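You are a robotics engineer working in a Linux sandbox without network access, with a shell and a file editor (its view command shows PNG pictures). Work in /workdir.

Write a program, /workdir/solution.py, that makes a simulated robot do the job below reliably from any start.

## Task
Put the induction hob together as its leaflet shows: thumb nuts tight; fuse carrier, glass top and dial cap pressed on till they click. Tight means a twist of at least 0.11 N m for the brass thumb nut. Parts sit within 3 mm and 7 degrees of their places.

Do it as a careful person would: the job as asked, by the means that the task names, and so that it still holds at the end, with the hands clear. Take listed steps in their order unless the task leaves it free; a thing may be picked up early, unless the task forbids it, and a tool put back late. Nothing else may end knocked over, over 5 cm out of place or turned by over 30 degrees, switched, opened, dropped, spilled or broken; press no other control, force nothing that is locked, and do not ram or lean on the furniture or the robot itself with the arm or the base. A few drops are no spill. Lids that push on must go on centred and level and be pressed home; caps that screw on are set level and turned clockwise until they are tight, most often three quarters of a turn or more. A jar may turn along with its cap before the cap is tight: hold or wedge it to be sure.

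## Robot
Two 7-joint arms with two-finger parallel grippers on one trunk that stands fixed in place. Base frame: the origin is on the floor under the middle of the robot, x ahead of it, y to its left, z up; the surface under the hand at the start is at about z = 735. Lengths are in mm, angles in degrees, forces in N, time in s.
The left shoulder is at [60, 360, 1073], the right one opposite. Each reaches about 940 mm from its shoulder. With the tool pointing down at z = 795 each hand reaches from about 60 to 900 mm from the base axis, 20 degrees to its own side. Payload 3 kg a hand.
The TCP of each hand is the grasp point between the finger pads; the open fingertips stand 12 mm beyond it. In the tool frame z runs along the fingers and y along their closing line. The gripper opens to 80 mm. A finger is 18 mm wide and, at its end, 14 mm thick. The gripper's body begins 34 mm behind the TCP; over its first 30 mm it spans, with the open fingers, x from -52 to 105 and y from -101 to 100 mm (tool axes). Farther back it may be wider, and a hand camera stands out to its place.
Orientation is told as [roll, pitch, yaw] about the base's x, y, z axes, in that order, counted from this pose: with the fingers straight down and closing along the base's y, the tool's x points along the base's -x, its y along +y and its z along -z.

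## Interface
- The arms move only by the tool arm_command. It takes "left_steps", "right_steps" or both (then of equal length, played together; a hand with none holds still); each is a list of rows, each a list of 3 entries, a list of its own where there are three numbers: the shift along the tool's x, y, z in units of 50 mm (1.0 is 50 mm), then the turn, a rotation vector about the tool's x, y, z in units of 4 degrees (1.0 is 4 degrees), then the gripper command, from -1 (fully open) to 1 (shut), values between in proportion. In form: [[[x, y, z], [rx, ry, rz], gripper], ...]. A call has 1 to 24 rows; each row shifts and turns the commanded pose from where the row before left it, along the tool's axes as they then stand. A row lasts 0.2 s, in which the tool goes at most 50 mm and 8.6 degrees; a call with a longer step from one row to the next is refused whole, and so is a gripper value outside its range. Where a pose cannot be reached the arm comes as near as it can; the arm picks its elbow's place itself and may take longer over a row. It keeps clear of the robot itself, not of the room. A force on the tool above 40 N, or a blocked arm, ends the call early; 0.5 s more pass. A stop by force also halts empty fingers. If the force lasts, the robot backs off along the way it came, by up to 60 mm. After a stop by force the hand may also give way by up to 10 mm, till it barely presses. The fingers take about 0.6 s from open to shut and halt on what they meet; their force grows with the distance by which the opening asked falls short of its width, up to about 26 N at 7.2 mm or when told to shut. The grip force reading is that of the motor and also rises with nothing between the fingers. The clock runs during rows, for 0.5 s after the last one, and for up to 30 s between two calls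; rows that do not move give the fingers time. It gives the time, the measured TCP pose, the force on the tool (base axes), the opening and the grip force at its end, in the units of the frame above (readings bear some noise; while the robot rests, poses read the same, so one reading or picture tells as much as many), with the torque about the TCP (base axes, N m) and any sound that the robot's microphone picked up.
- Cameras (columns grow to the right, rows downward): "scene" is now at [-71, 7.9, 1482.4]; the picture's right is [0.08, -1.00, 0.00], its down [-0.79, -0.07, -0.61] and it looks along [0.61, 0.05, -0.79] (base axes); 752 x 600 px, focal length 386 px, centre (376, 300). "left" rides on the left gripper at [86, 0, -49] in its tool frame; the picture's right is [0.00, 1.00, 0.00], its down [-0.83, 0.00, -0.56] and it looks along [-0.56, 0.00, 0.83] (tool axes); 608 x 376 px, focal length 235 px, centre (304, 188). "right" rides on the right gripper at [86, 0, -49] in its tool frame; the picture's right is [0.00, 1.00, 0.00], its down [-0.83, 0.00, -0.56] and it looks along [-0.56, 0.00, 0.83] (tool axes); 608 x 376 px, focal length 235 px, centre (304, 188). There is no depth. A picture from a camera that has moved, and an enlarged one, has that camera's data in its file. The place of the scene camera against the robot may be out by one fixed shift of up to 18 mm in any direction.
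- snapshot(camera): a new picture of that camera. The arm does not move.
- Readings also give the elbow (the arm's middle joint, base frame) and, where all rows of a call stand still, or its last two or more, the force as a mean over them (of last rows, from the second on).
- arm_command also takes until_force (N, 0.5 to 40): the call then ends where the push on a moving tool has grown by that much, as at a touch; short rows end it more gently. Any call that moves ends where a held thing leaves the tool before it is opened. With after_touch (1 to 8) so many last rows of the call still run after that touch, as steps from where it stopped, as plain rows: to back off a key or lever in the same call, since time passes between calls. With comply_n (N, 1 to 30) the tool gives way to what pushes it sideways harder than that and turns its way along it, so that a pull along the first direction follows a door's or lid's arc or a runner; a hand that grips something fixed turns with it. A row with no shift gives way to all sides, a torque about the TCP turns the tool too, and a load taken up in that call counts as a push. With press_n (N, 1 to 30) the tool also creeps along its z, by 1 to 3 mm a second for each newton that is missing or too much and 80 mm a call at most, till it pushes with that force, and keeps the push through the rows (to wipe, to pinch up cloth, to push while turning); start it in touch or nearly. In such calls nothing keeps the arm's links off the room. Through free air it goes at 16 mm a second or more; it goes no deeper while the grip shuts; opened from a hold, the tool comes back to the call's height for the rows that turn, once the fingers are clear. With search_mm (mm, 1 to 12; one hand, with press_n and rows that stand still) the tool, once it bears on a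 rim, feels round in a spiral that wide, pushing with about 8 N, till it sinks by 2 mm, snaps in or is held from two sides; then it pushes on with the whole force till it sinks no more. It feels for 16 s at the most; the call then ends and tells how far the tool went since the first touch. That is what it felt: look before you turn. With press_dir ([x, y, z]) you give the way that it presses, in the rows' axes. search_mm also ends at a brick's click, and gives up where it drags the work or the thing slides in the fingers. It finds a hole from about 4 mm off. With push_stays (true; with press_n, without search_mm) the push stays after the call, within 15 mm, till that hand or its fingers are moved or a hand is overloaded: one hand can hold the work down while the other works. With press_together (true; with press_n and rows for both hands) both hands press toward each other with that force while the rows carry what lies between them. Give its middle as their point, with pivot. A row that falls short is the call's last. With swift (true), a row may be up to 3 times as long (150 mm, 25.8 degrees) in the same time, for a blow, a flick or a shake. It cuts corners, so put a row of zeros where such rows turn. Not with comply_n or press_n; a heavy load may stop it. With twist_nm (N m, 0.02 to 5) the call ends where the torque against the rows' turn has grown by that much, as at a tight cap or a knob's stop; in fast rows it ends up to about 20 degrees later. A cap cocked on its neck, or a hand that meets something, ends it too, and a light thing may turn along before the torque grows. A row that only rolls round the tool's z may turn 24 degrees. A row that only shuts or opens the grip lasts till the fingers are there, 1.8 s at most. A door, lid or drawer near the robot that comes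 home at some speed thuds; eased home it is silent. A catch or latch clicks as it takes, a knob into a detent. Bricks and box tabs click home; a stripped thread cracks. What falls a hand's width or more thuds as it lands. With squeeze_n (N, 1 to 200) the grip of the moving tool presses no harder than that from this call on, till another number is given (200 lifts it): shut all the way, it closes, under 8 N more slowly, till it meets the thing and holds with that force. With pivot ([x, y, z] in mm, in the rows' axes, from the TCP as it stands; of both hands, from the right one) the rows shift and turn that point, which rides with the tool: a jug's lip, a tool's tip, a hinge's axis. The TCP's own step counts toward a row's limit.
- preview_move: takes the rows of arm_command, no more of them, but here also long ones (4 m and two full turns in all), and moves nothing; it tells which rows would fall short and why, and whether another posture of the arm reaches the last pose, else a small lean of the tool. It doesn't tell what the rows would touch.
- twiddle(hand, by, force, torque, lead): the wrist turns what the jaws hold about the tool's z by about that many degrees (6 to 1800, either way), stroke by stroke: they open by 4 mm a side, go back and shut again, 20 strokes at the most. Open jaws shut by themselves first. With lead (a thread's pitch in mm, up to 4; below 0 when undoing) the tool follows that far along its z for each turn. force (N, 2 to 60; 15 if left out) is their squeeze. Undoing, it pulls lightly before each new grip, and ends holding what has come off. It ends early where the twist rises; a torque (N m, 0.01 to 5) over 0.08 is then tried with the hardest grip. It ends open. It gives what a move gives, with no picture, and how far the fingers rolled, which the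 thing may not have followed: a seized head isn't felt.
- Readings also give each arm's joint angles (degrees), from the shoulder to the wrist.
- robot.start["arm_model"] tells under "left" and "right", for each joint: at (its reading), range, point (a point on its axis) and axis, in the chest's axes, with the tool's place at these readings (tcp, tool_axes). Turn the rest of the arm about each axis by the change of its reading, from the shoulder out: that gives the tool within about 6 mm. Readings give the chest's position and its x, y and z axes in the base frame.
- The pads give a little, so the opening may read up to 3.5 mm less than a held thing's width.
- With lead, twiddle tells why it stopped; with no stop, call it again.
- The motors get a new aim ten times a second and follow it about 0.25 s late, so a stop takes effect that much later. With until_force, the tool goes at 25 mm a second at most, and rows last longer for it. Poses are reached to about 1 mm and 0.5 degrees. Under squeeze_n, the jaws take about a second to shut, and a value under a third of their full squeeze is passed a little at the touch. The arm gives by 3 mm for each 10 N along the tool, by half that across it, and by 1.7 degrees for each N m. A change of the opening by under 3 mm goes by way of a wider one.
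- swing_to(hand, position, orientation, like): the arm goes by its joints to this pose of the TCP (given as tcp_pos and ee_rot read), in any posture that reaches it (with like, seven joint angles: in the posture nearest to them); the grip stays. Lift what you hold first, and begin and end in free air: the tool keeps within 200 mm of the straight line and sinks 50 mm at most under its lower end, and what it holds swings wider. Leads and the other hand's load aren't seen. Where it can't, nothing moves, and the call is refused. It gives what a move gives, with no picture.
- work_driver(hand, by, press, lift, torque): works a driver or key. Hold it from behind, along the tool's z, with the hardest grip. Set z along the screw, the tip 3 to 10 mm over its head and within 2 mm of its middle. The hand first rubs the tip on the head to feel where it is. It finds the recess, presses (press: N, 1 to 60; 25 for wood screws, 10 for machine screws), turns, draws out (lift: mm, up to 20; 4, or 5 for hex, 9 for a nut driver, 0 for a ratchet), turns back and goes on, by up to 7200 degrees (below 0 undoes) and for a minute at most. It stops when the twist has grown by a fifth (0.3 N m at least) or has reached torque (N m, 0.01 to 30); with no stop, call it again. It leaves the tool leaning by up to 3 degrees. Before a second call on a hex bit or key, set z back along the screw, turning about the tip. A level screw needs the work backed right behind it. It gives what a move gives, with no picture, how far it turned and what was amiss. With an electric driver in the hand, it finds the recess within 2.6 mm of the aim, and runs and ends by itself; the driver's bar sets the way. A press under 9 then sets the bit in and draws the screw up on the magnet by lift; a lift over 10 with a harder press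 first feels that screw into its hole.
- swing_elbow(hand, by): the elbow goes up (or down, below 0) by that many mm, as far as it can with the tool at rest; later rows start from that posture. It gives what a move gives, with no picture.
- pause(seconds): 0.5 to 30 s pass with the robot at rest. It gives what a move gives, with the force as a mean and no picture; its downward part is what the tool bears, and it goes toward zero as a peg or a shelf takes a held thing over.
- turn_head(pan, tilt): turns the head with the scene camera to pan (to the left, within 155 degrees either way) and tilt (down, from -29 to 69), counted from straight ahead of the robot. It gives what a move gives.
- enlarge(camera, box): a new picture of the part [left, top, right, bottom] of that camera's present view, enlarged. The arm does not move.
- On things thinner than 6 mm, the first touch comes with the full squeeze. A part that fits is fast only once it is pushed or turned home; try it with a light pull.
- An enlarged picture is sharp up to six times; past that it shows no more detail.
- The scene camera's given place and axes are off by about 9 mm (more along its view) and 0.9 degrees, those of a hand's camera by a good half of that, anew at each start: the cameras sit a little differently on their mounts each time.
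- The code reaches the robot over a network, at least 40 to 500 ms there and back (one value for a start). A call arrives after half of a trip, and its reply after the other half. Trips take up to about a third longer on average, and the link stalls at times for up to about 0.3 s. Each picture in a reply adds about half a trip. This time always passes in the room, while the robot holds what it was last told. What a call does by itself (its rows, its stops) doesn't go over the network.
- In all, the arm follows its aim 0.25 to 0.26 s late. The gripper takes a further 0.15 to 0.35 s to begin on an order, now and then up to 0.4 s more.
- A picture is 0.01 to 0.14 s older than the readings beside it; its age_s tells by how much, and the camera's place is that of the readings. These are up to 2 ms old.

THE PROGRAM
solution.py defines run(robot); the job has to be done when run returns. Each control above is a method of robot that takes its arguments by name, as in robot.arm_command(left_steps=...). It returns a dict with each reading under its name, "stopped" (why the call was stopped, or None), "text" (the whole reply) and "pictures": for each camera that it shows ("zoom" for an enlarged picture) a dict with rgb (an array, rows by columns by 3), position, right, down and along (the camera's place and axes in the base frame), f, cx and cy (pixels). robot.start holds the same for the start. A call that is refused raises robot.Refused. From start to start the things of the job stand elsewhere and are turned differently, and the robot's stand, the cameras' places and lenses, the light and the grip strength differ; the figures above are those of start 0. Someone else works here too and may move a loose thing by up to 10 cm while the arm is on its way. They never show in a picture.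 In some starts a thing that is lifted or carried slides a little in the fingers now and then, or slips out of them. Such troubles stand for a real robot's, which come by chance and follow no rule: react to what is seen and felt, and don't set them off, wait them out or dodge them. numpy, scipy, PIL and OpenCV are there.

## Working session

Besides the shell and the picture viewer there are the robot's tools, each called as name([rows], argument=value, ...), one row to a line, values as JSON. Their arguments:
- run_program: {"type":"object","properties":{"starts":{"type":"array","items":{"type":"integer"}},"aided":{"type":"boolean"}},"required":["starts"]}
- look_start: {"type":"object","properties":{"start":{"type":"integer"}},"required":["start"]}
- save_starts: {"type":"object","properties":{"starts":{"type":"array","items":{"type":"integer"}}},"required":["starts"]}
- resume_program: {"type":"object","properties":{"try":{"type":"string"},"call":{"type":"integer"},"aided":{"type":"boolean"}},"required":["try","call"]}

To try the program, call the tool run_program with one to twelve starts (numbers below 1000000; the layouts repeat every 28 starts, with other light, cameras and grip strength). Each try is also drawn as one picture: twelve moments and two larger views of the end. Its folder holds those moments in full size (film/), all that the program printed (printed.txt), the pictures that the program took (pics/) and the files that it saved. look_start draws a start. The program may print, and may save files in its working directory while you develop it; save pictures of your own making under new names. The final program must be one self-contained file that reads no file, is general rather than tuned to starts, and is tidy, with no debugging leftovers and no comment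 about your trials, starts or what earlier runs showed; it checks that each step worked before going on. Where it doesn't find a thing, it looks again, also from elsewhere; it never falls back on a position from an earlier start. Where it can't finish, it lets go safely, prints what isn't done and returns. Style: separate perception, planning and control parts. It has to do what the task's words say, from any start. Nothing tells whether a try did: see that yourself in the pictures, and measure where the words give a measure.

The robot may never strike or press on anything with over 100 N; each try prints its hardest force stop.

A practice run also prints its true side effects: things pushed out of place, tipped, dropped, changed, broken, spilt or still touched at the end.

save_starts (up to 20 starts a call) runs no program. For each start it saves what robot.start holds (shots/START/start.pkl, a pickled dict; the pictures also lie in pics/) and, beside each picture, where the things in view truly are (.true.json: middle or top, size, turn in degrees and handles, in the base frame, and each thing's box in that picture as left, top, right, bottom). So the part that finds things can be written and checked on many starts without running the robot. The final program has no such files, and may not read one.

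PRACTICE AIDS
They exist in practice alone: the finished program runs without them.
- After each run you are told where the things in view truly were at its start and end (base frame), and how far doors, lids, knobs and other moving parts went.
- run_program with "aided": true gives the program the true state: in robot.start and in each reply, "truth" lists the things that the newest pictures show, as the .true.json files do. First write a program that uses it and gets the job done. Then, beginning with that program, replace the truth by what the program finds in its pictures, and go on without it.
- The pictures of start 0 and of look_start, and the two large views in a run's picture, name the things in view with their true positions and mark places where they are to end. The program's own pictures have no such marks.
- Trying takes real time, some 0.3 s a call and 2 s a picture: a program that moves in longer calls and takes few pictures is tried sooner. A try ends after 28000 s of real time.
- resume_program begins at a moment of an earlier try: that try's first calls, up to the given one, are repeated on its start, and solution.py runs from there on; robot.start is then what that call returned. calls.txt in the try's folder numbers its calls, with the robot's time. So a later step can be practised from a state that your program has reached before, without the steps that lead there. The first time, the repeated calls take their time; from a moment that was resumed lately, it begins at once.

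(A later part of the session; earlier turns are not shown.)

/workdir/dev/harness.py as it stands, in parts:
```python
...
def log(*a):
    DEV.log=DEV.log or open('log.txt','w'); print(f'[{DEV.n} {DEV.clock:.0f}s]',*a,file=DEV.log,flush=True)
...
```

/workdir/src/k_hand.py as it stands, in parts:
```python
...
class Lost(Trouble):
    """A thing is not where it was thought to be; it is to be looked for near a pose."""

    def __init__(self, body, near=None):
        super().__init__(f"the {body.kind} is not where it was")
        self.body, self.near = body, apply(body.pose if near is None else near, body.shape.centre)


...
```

```bash
cd /workdir; for s in 117 118 119 120; do echo == $s; grep -E "END|TROUBLE|GIVE|Error|find_again ->|DROP|shove|set_upright" runs/030_start$s/log.txt | grep -v "check_load" | sed -E 's/ @ .* ([a-z_]+:[0-9]+ [a-z_]+:[0-9]+ [a-z_]+:[0-9]+)$/ @ \1/; s/:[0-9]{3,4}//g; s/ is not where it was/ lost/; s/find_again ->/found/; s/\] TROUBLE the/] !/; s/ [0-9]+s\]/]/' | awk '{if($2=="DROP"){NF=8};print}' | cut -c1-130; done
```

```text
== 117
[307] shove guide 621.1 -265.1 735.1 -0.0 -0.0 30.1
[319] ! guide lost @ _dropseat shove confirm
[322] found 650.4 -235.5 735.1 0.0 0.0 11.7 vs truth [0.4 0.5 0.6] yaw -0.3 tilt 0
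[334] DROP guide 7 668.7 -177.8 892.8 176.8
[338] found 659.8 -247.4 744.3 120.3 0.0 37.2 vs truth [-0.2  0.3 -0.5] yaw -0.8 tilt 116
[338] set_upright guide 659.8 -247.4 744.3 120.3 0.0 37.2
[338] !re is no free place for the key board @ set_upright make_room put_aside
[339] set_upright guide 659.8 -247.4 744.3 120.3 0.0 37.2
[339] !re is no free place for the key board @ set_upright make_room put_aside
[339] set_upright guide 659.8 -247.4 744.3 120.3 0.0 37.2
[339] !re is no free place for the key board @ set_upright make_room put_aside
[339] GIVE UP g guide
[339] shove rotor 773.2 33.2 735.1 -0.0 0.0 32.2
[352] ! rotor lost @ _dropseat shove confirm
[355] found 776.7 -11.2 735.1 0.0 0.0 22.0 vs truth [0.6 0.1 0.1] yaw -0.3 tilt 0
[368] DROP rotor 11 630.3 35.6 878.7 -179.5
[396] found 853.3 -100.1 738.9 -3.6 0.5 43.3 vs truth [0.7 0.  3.9] yaw 0.0 tilt 180
[401] ! rotor lost @ fetch take confirm
[405] found 852.3 -98.9 735.1 0.0 0.0 43.9 vs truth [0.  0.8 0.1] yaw 0.6 tilt 180
[409] ! rotor lost @ fetch take confirm
[413] found 852.4 -99.1 735.1 -0.0 0.0 43.8 vs truth [0.1 0.6 0.1] yaw 0.5 tilt 180
[417] ! rotor lost @ fetch take confirm
[417] GIVE UP g rotor
[431] DROP bracket 18 562.3 166.7 882.3 179.7
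[435] found 679.0 262.7 747.3 180.0 0.0 99.5 vs truth [ 0.  -0.3  0.2] yaw 0.5 tilt 180
[435] set_upright bracket 679.0 262.7 747.3 180.0 0.0 99.5
[435] shove bracket 679.0 262.7 747.3 180.0 0.0 99.5
[435] shove -> 679.0 262.7 747.3 180.0 0.0 99.5 vs truth [ 0.  -0.3  0.2] yaw 0.5 tilt 180
[435] ! bracket has fallen over and can't be set upright @ seat fetch set_upright
[435] set_upright bracket 679.0 262.7 747.3 180.0 0.0 99.5
[435] shove bracket 679.0 262.7 747.3 180.0 0.0 99.5
[435] shove -> 679.0 262.7 747.3 180.0 0.0 99.5 vs truth [ 0.  -0.3  0.2] yaw 0.5 tilt 180
[435] ! bracket has fallen over and can't be set upright @ seat fetch set_upright
[435] set_upright bracket 679.0 262.7 747.3 180.0 0.0 99.5
[435] shove bracket 679.0 262.7 747.3 180.0 0.0 99.5
[435] shove -> 679.0 262.7 747.3 180.0 0.0 99.5 vs truth [ 0.  -0.3  0.2] yaw 0.5 tilt 180
[435] ! bracket has fallen over and can't be set upright @ seat fetch set_upright
[435] set_upright bracket 679.0 262.7 747.3 180.0 0.0 99.5
[435] shove bracket 679.0 262.7 747.3 180.0 0.0 99.5
[435] shove -> 679.0 262.7 747.3 180.0 0.0 99.5 vs truth [ 0.  -0.3  0.2] yaw 0.5 tilt 180
[435] ! bracket has fallen over and can't be set upright @ seat fetch set_upright
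[435] GIVE UP g bracket
[447] DROP main board 11 626.4 -16.1 878.9
[481] found 633.9 -62.9 749.8 0.4 -3.9 -134.1 vs truth [0.4 0.8 0.3] yaw -0.1 tilt 4
[481] shove main board 633.9 -62.9 749.8 0.4 -3.9 -134.1
[481] shove -> 633.9 -62.9 749.8 0.4 -3.9 -134.1 vs truth [0.4 0.8 0.3] yaw -0.1 tilt 4
[481] !re is no free place for the main board @ seat fetch put_aside
[482] shove main board 633.9 -62.9 749.8 0.4 -3.9 -134.1
[482] shove -> 633.9 -62.9 749.8 0.4 -3.9 -134.1 vs truth [0.4 0.8 0.3] yaw -0.1 tilt 4
[482] !re is no free place for the main board @ seat fetch put_aside
[482] shove main board 633.9 -62.9 749.8 0.4 -3.9 -134.1
[482] shove -> 633.9 -62.9 749.8 0.4 -3.9 -134.1 vs truth [0.4 0.8 0.3] yaw -0.1 tilt 4
[482] !re is no free place for the main board @ seat fetch put_aside
[482] shove main board 633.9 -62.9 749.8 0.4 -3.9 -134.1
[482] shove -> 633.9 -62.9 749.8 0.4 -3.9 -134.1 vs truth [0.4 0.8 0.3] yaw -0.1 tilt 4
[482] !re is no free place for the main board @ seat fetch put_aside
[482] GIVE UP g main board
[521] ! fuse does not click @ run mount click
[537] ! main board lost @ seat line_up see_parent
[577] found 654.1 -81.5 745.2 -15.3 0.6 -126.2 vs truth [ 0.5  0.6 -0.6] yaw -0.2 tilt 16
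[577] TROUBLE no grip on the fuse leads to its place @ _dropseat seat fetch
[577] TROUBLE no grip on the fuse leads to its place @ _dropseat seat fetch
[577] TROUBLE no grip on the fuse leads to its place @ _dropseat seat fetch
[577] GIVE UP g fuse
[577] TROUBLE no grip on the sink leads to its place @ _dropseat seat fetch
[577] TROUBLE no grip on the sink leads to its place @ _dropseat seat fetch
[577] TROUBLE no grip on the sink leads to its place @ _dropseat seat fetch
[577] TROUBLE no grip on the sink leads to its place @ _dropseat seat fetch
[577] TROUBLE no grip on the sink leads to its place @ _dropseat seat fetch
[577] GIVE UP g sink
[581] ! rotor lost @ put_aside take confirm
[585] found 852.3 -99.4 735.1 0.0 0.0 43.9 vs truth [0.  0.3 0.1] yaw 0.6 tilt 180
[589] ! rotor lost @ put_aside take confirm
[593] found 852.3 -99.4 735.1 -0.0 0.0 43.9 vs truth [0.1 0.3 0.1] yaw 0.6 tilt 180
[597] ! rotor lost @ put_aside take confirm
[601] found 852.4 -99.2 735.1 0.0 0.0 43.9 vs truth [0.1 0.5 0.1] yaw 0.7 tilt 180
[605] ! rotor lost @ put_aside take confirm
[609] found 852.3 -99.2 735.1 0.0 0.0 43.9 vs truth [0.  0.4 0.1] yaw 0.6 tilt 180
[613] ! rotor lost @ put_aside take confirm
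[613] GIVE UP g grille
[712] found 704.7 303.2 742.9 -5.6 -1.1 -46.1 vs truth [ 0.   0.4 -0.7] yaw -0.1 tilt 6
[740] !re is no free place for the main board @ fetch make_room put_aside
[741] !re is no free place for the main board @ fetch make_room put_aside
[741] !re is no free place for the main board @ fetch make_room put_aside
[741] !re is no free place for the main board @ fetch make_room put_aside
[741] !re is no free place for the main board @ fetch make_room put_aside
[741] GIVE UP g sensor
[778] DROP nut 10 714.2 252.8 858.7 179.8
[782] found 741.7 266.4 735.1 -0.0 0.0 -0.0 vs truth [-0.3 -0.6  0.1] yaw -0.0 tilt 180
[832] ! nut does not come tight @ run mount tighten
[864] ! nut does not come tight @ run mount tighten
[898] ! nut does not come tight @ run mount tighten
[929] ! nut does not come tight @ run mount tighten
[929] GIVE UP g nut
[983] DROP nut 7 727.0 -210.7 872.1 179.9
[987] found 740.6 -243.1 735.1 0.0 0.0 0.0 vs truth [ 0.6 -0.1 -0.9] yaw 0.0 tilt 7
[1091] DROP display 17 521.4 -39.5 889.8 -179.9
[1122] found 516.3 -36.9 819.8 90.0 -0.0 -135.3 vs truth [-0.  -0.6 -0.2] yaw 0.7 tilt 90
[1122] set_upright display 516.3 -36.9 819.8 90.0 -0.0 -135.3
[1195] ! hands did not close on the base @ lower_base lay take
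[1210] ! base lost @ lay take confirm
[1215] found 522.5 71.4 794.0 0.0 0.0 -141.8 vs truth [0.5 0.4 0. ] yaw 0.2 tilt 0
[1224] ! hands did not close on the base @ lower_base lay take
[1236] ! base lost @ lay take confirm
[1243] found 537.1 81.6 794.0 0.0 0.0 -146.3 vs truth [1.1 0.6 0. ] yaw -0.3 tilt 0
[1253] ! hands did not close on the base @ lower_base lay take
[1253] GIVE UP g ()
[1260] END undone ['guide', 'rotor', 'bracket', 'main board', 'fuse', 'sink', 'grille', 'sensor', 'nut', 'glass', 'cap']
== 118
[247] ! nut is not to be found @ run _jobrun run _fa2 find_again
[376] ! nut is not to be found @ run _jobrun run _fa2 find_again
[513] ! nut is not to be found @ run _jobrun run _fa2 find_again
[633] ! nut is not to be found @ run _jobrun run _fa2 find_again
[633] GIVE UP g ()
[694] DROP guide 7 811.2 -102.5 894.5 179.9
[698] found 859.8 -118.4 735.0 0.0 0.0 -127.2 vs truth [-0.2 -0.4  0.5] yaw -0.2 tilt 0
[702] ! guide lost @ fetch take confirm
[706] found 832.0 -210.5 735.0 0.0 0.0 -133.8 vs truth [-0.  -0.5  0.5] yaw 0.2 tilt 0
[754] DROP rotor 8 658.1 69.6 888.8 -179.9
[758] found 692.5 77.5 735.0 0.0 0.0 3.7 vs truth [ 1.5 -0.5  0. ] yaw -0.6 tilt 0
[804] DROP bracket 13 548.7 274.6 881.3 179.9
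[808] found 564.7 312.3 735.0 0.0 0.0 166.1 vs truth [-0.3 -0.7  0.1] yaw 0.1 tilt 0
[852] DROP main board 12 626.4 -24.5 880.2
[881] found 652.0 -26.2 743.9 4.3 4.4 -2.7 vs truth [-0.2 -0.1  0.4] yaw 0.3 tilt 6
[923] DROP fuse 8 625.0 -124.9 879.1 -180.0
[927] found 626.5 -162.8 735.0 0.0 0.0 145.0 vs truth [-0.5  0.2  0.6] yaw -0.0 tilt 0
[970] DROP sink 17 591.2 -38.3 891.1 179.5
[974] found 587.4 -139.3 763.0 180.0 0.0 75.3 vs truth [ 0.4 -0.3  0. ] yaw 0.3 tilt 180
[974] set_upright sink 587.4 -139.3 763.0 180.0 0.0 75.3
[999] set_upright sink 674.9 -107.2 752.0 90.0 0.0 -119.9
[1075] DROP grille 15 670.4 109.3 889.1 -179.6
[1100] found 683.0 97.5 735.0 0.0 0.0 109.4 vs truth [-0.  -0.5  0. ] yaw -0.6 tilt 0
[1153] shove inlet 547.0 -167.1 735.0 0.0 0.0 -179.5
[1157] ! inlet lost @ _dropseat shove confirm
[1161] found 535.3 -192.1 756.1 -174.1 0.0 -80.7 vs truth [0.4 0.  0.4] yaw 178.3 tilt 0
[1161] set_upright inlet 535.3 -192.1 756.1 -174.1 0.0 -80.7
[1185] set_upright inlet 700.6 -83.3 751.6 131.4 -90.0 168.7
[1385] ! nut lost @ put_aside take confirm
[1493] ! nut is not to be found @ run _jobrun run _fa2 find_again
[1605] ! nut is not to be found @ run _jobrun run _fa2 find_again
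[1714] ! nut is not to be found @ run _jobrun run _fa2 find_again
[1831] ! nut is not to be found @ run _jobrun run _fa2 find_again
[1831] GIVE UP g nut
[1894] ! nut has not been found @ run mount part_for
[1944] ! nut has not been found @ run mount part_for
[1996] ! nut has not been found @ run mount part_for
[2053] ! nut has not been found @ run mount part_for
[2107] ! nut has not been found @ run mount part_for
[2107] GIVE UP g nut
[2119] DROP key board 10 654.5 -117.1 878.1
[2123] found 697.6 -155.9 735.0 0.0 0.0 -137.7 vs truth [0.6 0.1 0.3] yaw 0.3 tilt 0
[2310] END undone ['nut', 'nut']
== 119
[241] ! guide lost @ fetch take confirm
[244] found 738.8 -90.0 735.0 0.0 0.0 -143.0 vs truth [-0.2 -0.   0.5] yaw -0.0 tilt 0
[256] DROP guide 18 532.0 92.7 880.3 179.9
[262] found 571.3 99.0 801.0 -0.0 -0.0 -137.6 vs truth [-0.7 -0.   0.5] yaw -0.6 tilt 0
[361] shove bracket 598.4 510.5 735.0 -0.0 0.0 41.8
[361] shove -> 598.4 510.5 735.0 -0.0 0.0 41.8 vs truth [-0.6 -0.5  0.1] yaw -0.2 tilt 0
[374] DROP bracket 15 547.2 264.9 883.6 179.7
[378] found 603.3 304.7 735.0 0.0 0.0 66.2 vs truth [ 0.3 -0.3  0.1] yaw 0.2 tilt 0
[442] shove fuse 478.4 -119.2 735.0 -0.0 0.0 93.8
[454] shove -> 521.3 -116.4 735.0 -0.0 -0.0 89.8 vs truth [0.3 0.6 0.6] yaw -0.2 tilt 0
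[535] DROP grille 7 756.7 -28.1 867.1 179.9
[539] found 792.7 -57.1 735.0 0.0 0.0 166.7 vs truth [-0.3 -0.1 -0. ] yaw 0.7 tilt 0
[584] DROP inlet 12 518.1 -58.3 855.7 179.9
[610] found 546.0 -83.5 745.5 1.3 0.0 -140.7 vs truth [-0.2 -0.3  1.2] yaw 0.3 tilt 0
[682] DROP coil 8 783.2 159.6 881.3 180.0
[686] found 804.5 166.7 735.0 0.0 0.0 -134.0 vs truth [-0.4 -0.3 -0.5] yaw 0.0 tilt 0
[729] DROP sensor 12 643.8 -121.5 835.4 -179.6
[733] found 648.7 -193.0 735.0 0.0 0.0 0.0 vs truth [-0.3  1.   0.5] yaw 0.0 tilt 180
[741] ! sensor lost @ fetch take grasp
[744] found 648.8 -193.5 735.0 -0.0 0.0 0.0 vs truth [-0.2  0.5  0.5] yaw 0.0 tilt 180
[753] ! sensor lost @ fetch take grasp
[756] found 649.4 -193.5 735.0 -0.0 0.0 0.0 vs truth [-0.6  0.5  0.5] yaw 0.0 tilt 180
[765] ! sensor lost @ fetch take grasp
[768] found 649.7 -193.4 735.0 0.0 0.0 -0.0 vs truth [-0.3  0.6  0.5] yaw -0.0 tilt 180
[777] ! sensor lost @ fetch take grasp
[777] GIVE UP g sensor
[836] DROP nut 12 415.1 189.5 872.7 -179.8
[841] found 333.3 226.8 735.0 0.0 0.0 0.0 vs truth [-0.7 -0.2 -0. ] yaw 0.0 tilt 0
[896] DROP nut 13 637.7 345.5 855.8 179.7
[900] found 652.2 380.9 735.0 0.0 0.0 0.0 vs truth [ 0.2 -0.1 -0. ] yaw 0.0 tilt 0
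[950] DROP key board 17 527.5 -31.8 878.4
[981] found 538.5 -105.0 759.7 -164.9 0.1 33.8 vs truth [-0.   0.8  1. ] yaw -0.2 tilt 165
[981] set_upright key board 538.5 -105.0 759.7 -164.9 0.1 33.8
[981] shove key board 538.5 -105.0 759.7 -164.9 0.1 33.8
[981] shove -> 538.5 -105.0 759.7 -164.9 0.1 33.8 vs truth [-0.   0.8  1. ] yaw -0.2 tilt 165
[981] ! key board has fallen over and can't be set upright @ seat fetch set_upright
[981] set_upright key board 538.5 -105.0 759.7 -164.9 0.1 33.8
[981] shove key board 538.5 -105.0 759.7 -164.9 0.1 33.8
[981] shove -> 538.5 -105.0 759.7 -164.9 0.1 33.8 vs truth [-0.   0.8  1. ] yaw -0.2 tilt 165
[981] ! key board has fallen over and can't be set upright @ seat fetch set_upright
[981] set_upright key board 538.5 -105.0 759.7 -164.9 0.1 33.8
[981] shove key board 538.5 -105.0 759.7 -164.9 0.1 33.8
[981] shove -> 538.5 -105.0 759.7 -164.9 0.1 33.8 vs truth [-0.   0.8  1. ] yaw -0.2 tilt 165
[981] ! key board has fallen over and can't be set upright @ seat fetch set_upright
[981] set_upright key board 538.5 -105.0 759.7 -164.9 0.1 33.8
[981] shove key board 538.5 -105.0 759.7 -164.9 0.1 33.8
[981] shove -> 538.5 -105.0 759.7 -164.9 0.1 33.8 vs truth [-0.   0.8  1. ] yaw -0.2 tilt 165
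[981] ! key board has fallen over and can't be set upright @ seat fetch set_upright
[981] GIVE UP g key board
[981] TROUBLE no grip on the display leads to its place @ _dropseat seat fetch
[981] TROUBLE no grip on the display leads to its place @ _dropseat seat fetch
[981] TROUBLE no grip on the display leads to its place @ _dropseat seat fetch
[981] TROUBLE no grip on the display leads to its place @ _dropseat seat fetch
[981] TROUBLE no grip on the display leads to its place @ _dropseat seat fetch
[981] GIVE UP g display
[1094] DROP cap 13 597.6 226.3 838.5 -179.9
[1098] found 586.9 207.9 751.2 180.0 0.0 -0.0 
[1098] set_upright cap 586.9 207.9 751.2 180.0 0.0 -0.0
[1098] shove cap 586.9 207.9 751.2 180.0 0.0 -16.1
[1098] shove -> 586.9 207.9 751.2 180.0 0.0 -16.1 
[1098] ! cap has fallen over and can't be set upright @ seat fetch set_upright
[1099] set_upright cap 586.9 207.9 751.2 180.0 0.0 -16.1
[1099] shove cap 586.9 207.9 751.2 180.0 0.0 -16.1
[1099] shove -> 586.9 207.9 751.2 180.0 0.0 -16.1 
[1099] ! cap has fallen over and can't be set upright @ seat fetch set_upright
[1099] set_upright cap 586.9 207.9 751.2 180.0 0.0 -16.1
[1099] shove cap 586.9 207.9 751.2 180.0 0.0 -16.1
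[1099] shove -> 586.9 207.9 751.2 180.0 0.0 -16.1 
[1099] ! cap has fallen over and can't be set upright @ seat fetch set_upright
[1099] set_upright cap 586.9 207.9 751.2 180.0 0.0 -16.1
[1099] shove cap 586.9 207.9 751.2 180.0 0.0 -16.1
[1099] shove -> 586.9 207.9 751.2 180.0 0.0 -16.1 
[1099] ! cap has fallen over and can't be set upright @ seat fetch set_upright
[1099] GIVE UP g cap
[1100] END undone ['sensor', 'key board', 'display', 'cap']
== 120
[304] !re is no free place for the coil @ clear_crowded clear_away put_aside
[324] shove guide 844.4 47.8 735.0 0.0 0.0 153.0
[328] ! guide lost @ _dropseat shove confirm
[331] found 800.7 30.4 735.0 0.0 0.0 154.1 vs truth [-0.3  0.4  0.5] yaw 0.1 tilt 0
[342] DROP guide 9 709.9 102.3 892.1 179.8
[346] found 751.6 10.5 744.3 120.3 0.0 -169.9 vs truth [-0.5 -1.  -0.5] yaw 0.1 tilt 124
[346] set_upright guide 751.6 10.5 744.3 120.3 0.0 -169.9
[371] set_upright guide 720.3 364.0 744.3 120.2 -0.0 150.1
[395] ! guide lost @ set_upright set_down confirm
[398] found 754.0 405.0 744.0 -90.0 -0.0 -0.0 vs truth [ 0.1 -0.5  0. ] yaw -0.0 tilt 90
[398] set_upright guide 754.0 405.0 744.0 -90.0 -0.0 -0.0
[422] ! guide lost @ set_upright set_down confirm
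[425] found 748.3 350.2 744.0 -90.0 -0.0 93.9 vs truth [-0.2 -0.7  0. ] yaw -0.1 tilt 90
[425] set_upright guide 748.3 350.2 744.0 -90.0 -0.0 93.9
[449] set_upright guide 746.2 390.5 771.0 170.2 90.0 -8.7
[507] shove rotor 798.0 144.2 735.0 -0.0 -0.0 25.2
[519] ! rotor lost @ _dropseat shove confirm
[542] found 798.3 102.8 735.0 0.0 0.0 12.3 vs truth [1.3 1.  0. ] yaw 0.1 tilt 0
[555] DROP rotor 12 635.7 111.8 892.4 179.7
[592] found 675.7 64.6 765.7 -14.6 -7.9 24.4 vs truth [-0.2  1.4  5.5] yaw 1.1 tilt 161
[601] ! rotor lost @ fetch take grasp
[655] found 674.7 64.8 775.5 172.7 16.7 121.0 vs truth [-0.8  1.1 -0.3] yaw -1.1 tilt 161
[655] set_upright rotor 674.7 64.8 775.5 172.7 16.7 121.0
[655] shove rotor 674.7 64.8 775.5 172.7 16.7 121.0
[655] shove -> 674.7 64.8 775.5 172.7 16.7 121.0 vs truth [-0.8  1.1 -0.3] yaw -1.1 tilt 161
[655] ! rotor has fallen over and can't be set upright @ seat fetch set_upright
[656] set_upright rotor 674.7 64.8 775.5 172.7 16.7 121.0
[656] shove rotor 674.7 64.8 775.5 172.7 16.7 121.0
[656] shove -> 674.7 64.8 775.5 172.7 16.7 121.0 vs truth [-0.8  1.1 -0.3] yaw -1.1 tilt 161
[656] ! rotor has fallen over and can't be set upright @ seat fetch set_upright
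[656] GIVE UP g rotor
[699] DROP main board 10 681.1 63.9 880.3
[704] found 708.7 -9.4 735.0 0.0 0.0 -140.4 vs truth [-0.3 -0.4  0.6] yaw -0.4 tilt 0
[704] shove main board 708.7 -9.4 735.0 0.0 0.0 -140.4
[716] shove -> 690.9 -50.1 735.0 -0.0 -0.0 -136.6 vs truth [-0.1 -0.1  0.6] yaw 0.4 tilt 0
[804] !re is no free place for the rotor @ fetch make_room put_aside
[805] !re is no free place for the rotor @ fetch make_room put_aside
[805] !re is no free place for the rotor @ fetch make_room put_aside
[805] !re is no free place for the rotor @ fetch make_room put_aside
[805] !re is no free place for the rotor @ fetch make_room put_aside
[805] GIVE UP g sink
[843] DROP grille 18 645.0 200.7 888.1 -179.9
[949] ! grille is not to be found @ run _jobrun run _fa2 find_again
[1054] ! grille is not to be found @ run _jobrun run _fa2 find_again
[1158] ! grille is not to be found @ run _jobrun run _fa2 find_again
[1265] ! grille is not to be found @ run _jobrun run _fa2 find_again
[1265] GIVE UP g grille
[1277] DROP inlet 10 662.8 -80.8 845.2 180.0
[1281] found 675.4 -99.2 735.0 0.0 0.0 143.1 vs truth [-0.6 -0.2  0.8] yaw 0.1 tilt 0
[1355] DROP coil 8 716.4 330.8 881.1 179.7
[1360] found 738.5 366.8 735.0 0.0 0.0 -13.9 vs truth [ 0.2 -1.  -0.5] yaw 0.1 tilt 0
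[1400] DROP sensor 8 620.7 -42.5 865.8 -179.9
[1404] found 664.4 -91.7 735.0 -0.0 0.0 0.0 vs truth [-1.6  1.3  0.5] yaw 0.0 tilt 180
[1414] ! sensor lost @ fetch take grasp
[1417] found 665.5 -93.7 735.0 0.0 0.0 -0.0 vs truth [-0.5 -0.7  0.5] yaw -0.0 tilt 180
[1425] ! sensor lost @ fetch take grasp
[1428] found 665.6 -94.0 735.0 0.0 0.0 -0.0 vs truth [-0.5 -1.   0.5] yaw -0.0 tilt 180
[1436] ! sensor lost @ fetch take grasp
[1439] found 666.1 -94.4 735.0 0.0 0.0 -0.0 vs truth [ 0.1 -1.4  0.5] yaw -0.0 tilt 179
[1447] ! sensor lost @ fetch take grasp
[1447] GIVE UP g sensor
[1504] DROP nut 7 709.7 482.1 813.4 -179.8
[1508] found 739.6 511.4 735.0 -0.0 0.0 -0.0 vs truth [-0.4 -0.6  0. ] yaw -0.0 tilt 180
[1557] ! nut does not come tight @ run mount tighten
[1588] ! nut does not come tight @ run mount tighten
[1619] ! nut does not come tight @ run mount tighten
[1650] ! nut does not come tight @ run mount tighten
[1650] GIVE UP g nut
[1703] DROP key board 7 766.1 -120.1 873.8
[1707] found 803.1 -172.0 735.0 0.0 0.0 -178.3 vs truth [ 0.1 -1.   0.3] yaw -0.3 tilt 0
[1734] !re is no free place for the rotor @ fetch make_room put_aside
[1735] !re is no free place for the rotor @ fetch make_room put_aside
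[1735] !re is no free place for the rotor @ fetch make_room put_aside
[1735] !re is no free place for the rotor @ fetch make_room put_aside
[1735] !re is no free place for the rotor @ fetch make_room put_aside
[1735] GIVE UP g display
[1735] !re is no place on the table for the base @ _jobrun run lower_base
[1735] !re is no place on the table for the base @ _jobrun run lower_base
[1735] !re is no place on the table for the base @ _jobrun run lower_base
[1735] !re is no place on the table for the base @ _jobrun run lower_base
[1735] !re is no place on the table for the base @ _jobrun run lower_base
[1735] GIVE UP g ()
[1736] END undone ['rotor', 'sink', 'grille', 'sensor', 'nut', 'display', 'glass', 'cap']
```

```bash
cd /workdir; cat > ov.sh <<'EOF'
#!/bin/sh
for f in "$@"; do echo == $f; grep -E "END|TROUBLE|GIVE|Error|find_again ->|DROP|shove ->|set_upright" /workdir/runs/$f/log.txt | grep -v "check_load" | sed -E 's/ @ .* ([a-z_]+:[0-9]+ [a-z_]+:[0-9]+)$/ @ \1/; s/:[0-9]{3,4}//g; s/ is not where it was/ lost/; s/find_again ->/found/; s/\] TROUBLE (the )?/] !/; s/ [0-9]+s\]/]/; s/vs truth \[[^]]*\] yaw [^ ]*//; s/([0-9])\.[0-9]/\1/g' | awk '{if($2=="DROP"){NF=4}; k=$0; sub(/^[^ ]* /,"",k); if(!(k in seen)||$2=="found"&&0)print; seen[k]=1}' | cut -c1-110; done
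EOF
chmod +x ov.sh; ./ov.sh 030_start122 030_start126 030_start128 030_start130
```

```text
== 030_start122
[88] shove -> 325 253 735 -0 -0 0  tilt 0
[88] !there is no free place for the nut @ clear_away put_aside
[229] shove -> 377 128 735 0 -0 142  tilt 0
[233] !inlet lost @ take confirm
[238] found 377 128 735 0 0 142  tilt 0
[262] found 376 128 735 0 0 141  tilt 0
[276] found 371 121 746 90 -0 143  tilt 0
[276] !there is no free place for the inlet @ clear_away put_aside
[305] shove -> 371 121 746 90 -0 143  tilt 0
[436] DROP main board
[533] found 623 99 771 -141 0 -150  tilt 141
[533] set_upright main board 623 99 771 -141 0 -150
[533] shove -> 623 99 771 -141 0 -150  tilt 141
[533] !main board has fallen over and can't be set upright @ fetch set_upright
[533] GIVE UP g main board
[545] shove -> 588 -18 735 0 -0 21  tilt 0
[545] !no grip on the fuse leads to its place @ seat fetch
[548] GIVE UP g fuse
[562] shove -> 766 103 735 -0 -0 32  tilt 0
[562] !no grip on the sink leads to its place @ seat fetch
[565] GIVE UP g sink
[608] DROP grille 17
[696] !grille is not to be found @ run _jobrun run _fa2 find_again
[950] GIVE UP g grille
[950] set_upright inlet 371 121 746 90 -0 143
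[950] shove -> 371 121 746 90 -0 143 
[950] !inlet has fallen over and can't be set upright @ fetch set_upright
[950] GIVE UP g inlet
[985] DROP coil 7
[989] found 742 459 735 0 0 140  tilt 0
[1032] DROP sensor 10
[1036] found 720 -79 735 0 0 -0  tilt 180
[1044] !sensor lost @ take grasp
[1047] found 721 -80 735 0 0 0  tilt 180
[1059] found 721 -80 735 -0 0 0  tilt 180
[1070] found 720 -80 735 -0 0 0  tilt 180
[1078] GIVE UP g sensor
[1159] DROP nut 12
[1163] found 725 240 744 90 0 47  tilt 0
[1163] set_upright nut 725 240 744 90 0 47
[1187] set_upright nut 758 412 744 90 0 149
[1264] !nut does not come tight @ mount tighten
[1363] GIVE UP g nut
[1377] DROP nut 10
[1381] found 478 395 735 0 0 0  tilt 0
[1475] !there is no free place for the main board @ make_room put_aside
[1476] GIVE UP g display
[1476] !there is no place on the table for the base @ run lower_base
[1476] GIVE UP g ()
[1477] END undone ['main board', 'fuse', 'sink', 'grille', 'inlet', 'sensor', 'nut', 'display', 'glass', 'cap'
== 030_start126
[287] DROP guide 15
[294] found 712 -98 735 0 0 43  tilt 0
[352] !rotor lost @ shove confirm
[375] found 767 107 735 0 0 19  tilt 0
[387] DROP rotor 18
[509] !rotor is not to be found @ run _jobrun run _fa2 find_again
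[725] GIVE UP g rotor
[738] DROP bracket 11
[742] found 626 394 735 0 0 3  tilt 0
[790] DROP main board
[820] found 600 90 825 39 0 -135  tilt 40
[820] shove -> 600 90 825 39 0 -135  tilt 40
[820] !there is no free place for the main board @ fetch put_aside
[820] GIVE UP g main board
[820] !no grip on the fuse leads to its place @ seat fetch
[834] shove -> 585 -125 735 0 -0 -13  tilt 0
[835] GIVE UP g fuse
[836] !no grip on the sink leads to its place @ seat fetch
[837] GIVE UP g sink
[891] DROP inlet 7
[896] found 562 438 735 0 0 -50  tilt 0
[991] !coil does not sit right @ run mount
[1143] GIVE UP g coil
[1214] DROP nut 8
[1218] found 693 -25 735 0 0 -0  tilt 180
[1259] !nut does not come tight @ mount tighten
[1263] !base lost @ see_parent follow
[1325] !base is not to be found @ run _jobrun run _fa2 find_again
[1383] GIVE UP g nut
[1401] found 735 480 735 -0 0 0  tilt 180
[2124] GIVE UP g key board
[2189] !display does not sit right @ run mount
[2220] !key board lost @ line_up see_parent
[2235] found 750 -221 735 0 0 149  tilt 0
[2293] found 757 -224 735 0 0 150  tilt 0
[2383] !display does not go into its seat @ _dropseat seat
[2415] GIVE UP g display
[2428] !there is no place on the table for the base @ run lower_base
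[2430] GIVE UP g ()
[2431] END undone ['rotor', 'main board', 'fuse', 'sink', 'coil', 'nut', 'nut', 'nut', 'key board', 'display',
== 030_start128
[93] shove -> 560 -129 735 -0 31 -136  tilt 31
[93] !there is no free place for the display @ clear_away put_aside
[106] shove -> 336 86 735 0 0 -151  tilt 0
[325] !there is no free place for the guide @ clear_away put_aside
[413] DROP guide 12
[417] found 661 -57 735 -0 0 135  tilt 0
[463] !rotor lost @ shove confirm
[487] found 785 0 735 0 0 29  tilt 0
[498] DROP rotor 9
[502] found 711 -94 735 -0 0 26  tilt 0
[551] !bracket lost @ shove confirm
[554] found 629 410 735 0 0 31  tilt 0
[718] DROP grille 8
[743] found 679 254 735 0 0 88  tilt 0
[858] DROP coil 7
[862] found 746 287 735 0 0 104  tilt 0
[904] DROP sensor 7
[929] found 753 -47 745 -82 26 -12  tilt 84
[929] set_upright sensor 753 -47 745 -82 26 -12
[929] shove -> 753 -47 745 -82 26 -12  tilt 84
[929] !sensor has fallen over and can't be set upright @ fetch set_upright
[930] GIVE UP g sensor
[943] DROP nut 18
[950] found 485 7 840 0 0 0  tilt 0
[1025] DROP nut 9
[1029] found 676 210 735 -0 0 0  tilt 180
[1080] !nut does not come tight @ mount tighten
[1173] GIVE UP g nut
[1225] DROP key board
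[1229] found 629 -197 735 0 0 -147  tilt 4
[1235] !right hand met something beside the key board @ grasp fail
[1247] !key board lost @ take confirm
[1252] found 629 -196 735 -0 0 -147  tilt 4
[1257] GIVE UP g key board
[1354] !display does not go into its seat @ _dropseat seat
[1575] !key board lost @ line_up see_parent
[1590] found 660 -175 735 0 0 -149  tilt 0
[1650] GIVE UP g display
[1764] DROP cap 8
[1768] found 432 152 735 0 0 0 
[1806] !cap does not click @ mount click
[1884] END undone ['sensor', 'nut', 'key board', 'display']
== 030_start130
[270] !guide lost @ shove confirm
[273] found 809 105 735 0 0 -152  tilt 0
[319] !rotor lost @ shove confirm
[343] found 825 -50 735 0 0 9  tilt 0
[356] DROP rotor 10
[360] found 784 14 735 0 0 34  tilt 0
[407] DROP bracket 15
[411] found 578 297 735 0 0 156  tilt 0
[457] DROP main board
[461] found 656 -90 735 0 0 -131  tilt 0
[502] DROP fuse 18
[529] found 707 -66 741 -96 0 15  tilt 90
[529] set_upright fuse 707 -66 741 -96 0 15
[600] DROP sink 10
[604] found 751 -197 735 20 0 133  tilt 19
[657] DROP grille 17
[686] found 739 15 735 0 0 104  tilt 0
[730] !grille does not sit right @ run mount
[862] !grille has slid in the fingers @ lower line_up
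[884] GIVE UP g grille
[899] DROP inlet 12
[1022] found 381 73 824 55 -14 -113  tilt 55
[1022] set_upright inlet 381 73 824 55 -14 -113
[1025] !inlet lost @ take confirm
[1161] !inlet is not to be found @ run _jobrun run _fa2 find_again
[1264] found 379 78 833 117 -20 -107  tilt 55
[1264] set_upright inlet 379 78 833 117 -20 -107
[1264] shove -> 379 78 833 117 -20 -107  tilt 55
[1264] !inlet has fallen over and can't be set upright @ fetch set_upright
[1264] GIVE UP g inlet
[1282] found 659 364 735 0 0 -139  tilt 0
[1355] DROP nut 8
[1385] found 394 216 735 0 0 0  tilt 180
[1426] found 661 -85 735 -0 0 -0  tilt 180
[1479] !nut does not come tight @ mount tighten
[1542] GIVE UP g nut
[1622] DROP nut 18
[1626] found 458 204 801 0 -0 -0  tilt 180
[1626] shove -> 458 204 801 0 -0 -0  tilt 180
[1626] !there is no free place for the nut @ fetch put_aside
[1638] DROP key board
[1642] found 704 -170 735 0 0 -43  tilt 0
[1685] DROP display 11
[1717] found 531 -155 735 0 0 111  tilt 14
[1768] !base lost @ bring carry
[1776] found 490 130 794 0 0 -138  tilt 0
[1795] found 507 144 794 0 0 -145  tilt 0
[1821] found 529 158 792 0 -0 -152  tilt 1
[1827] !cap lost @ take confirm
[1832] found 350 195 735 -0 0 -0 
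[1837] GIVE UP g ()
[1839] END undone ['grille', 'inlet', 'nut', 'nut', 'glass', 'cap']
```

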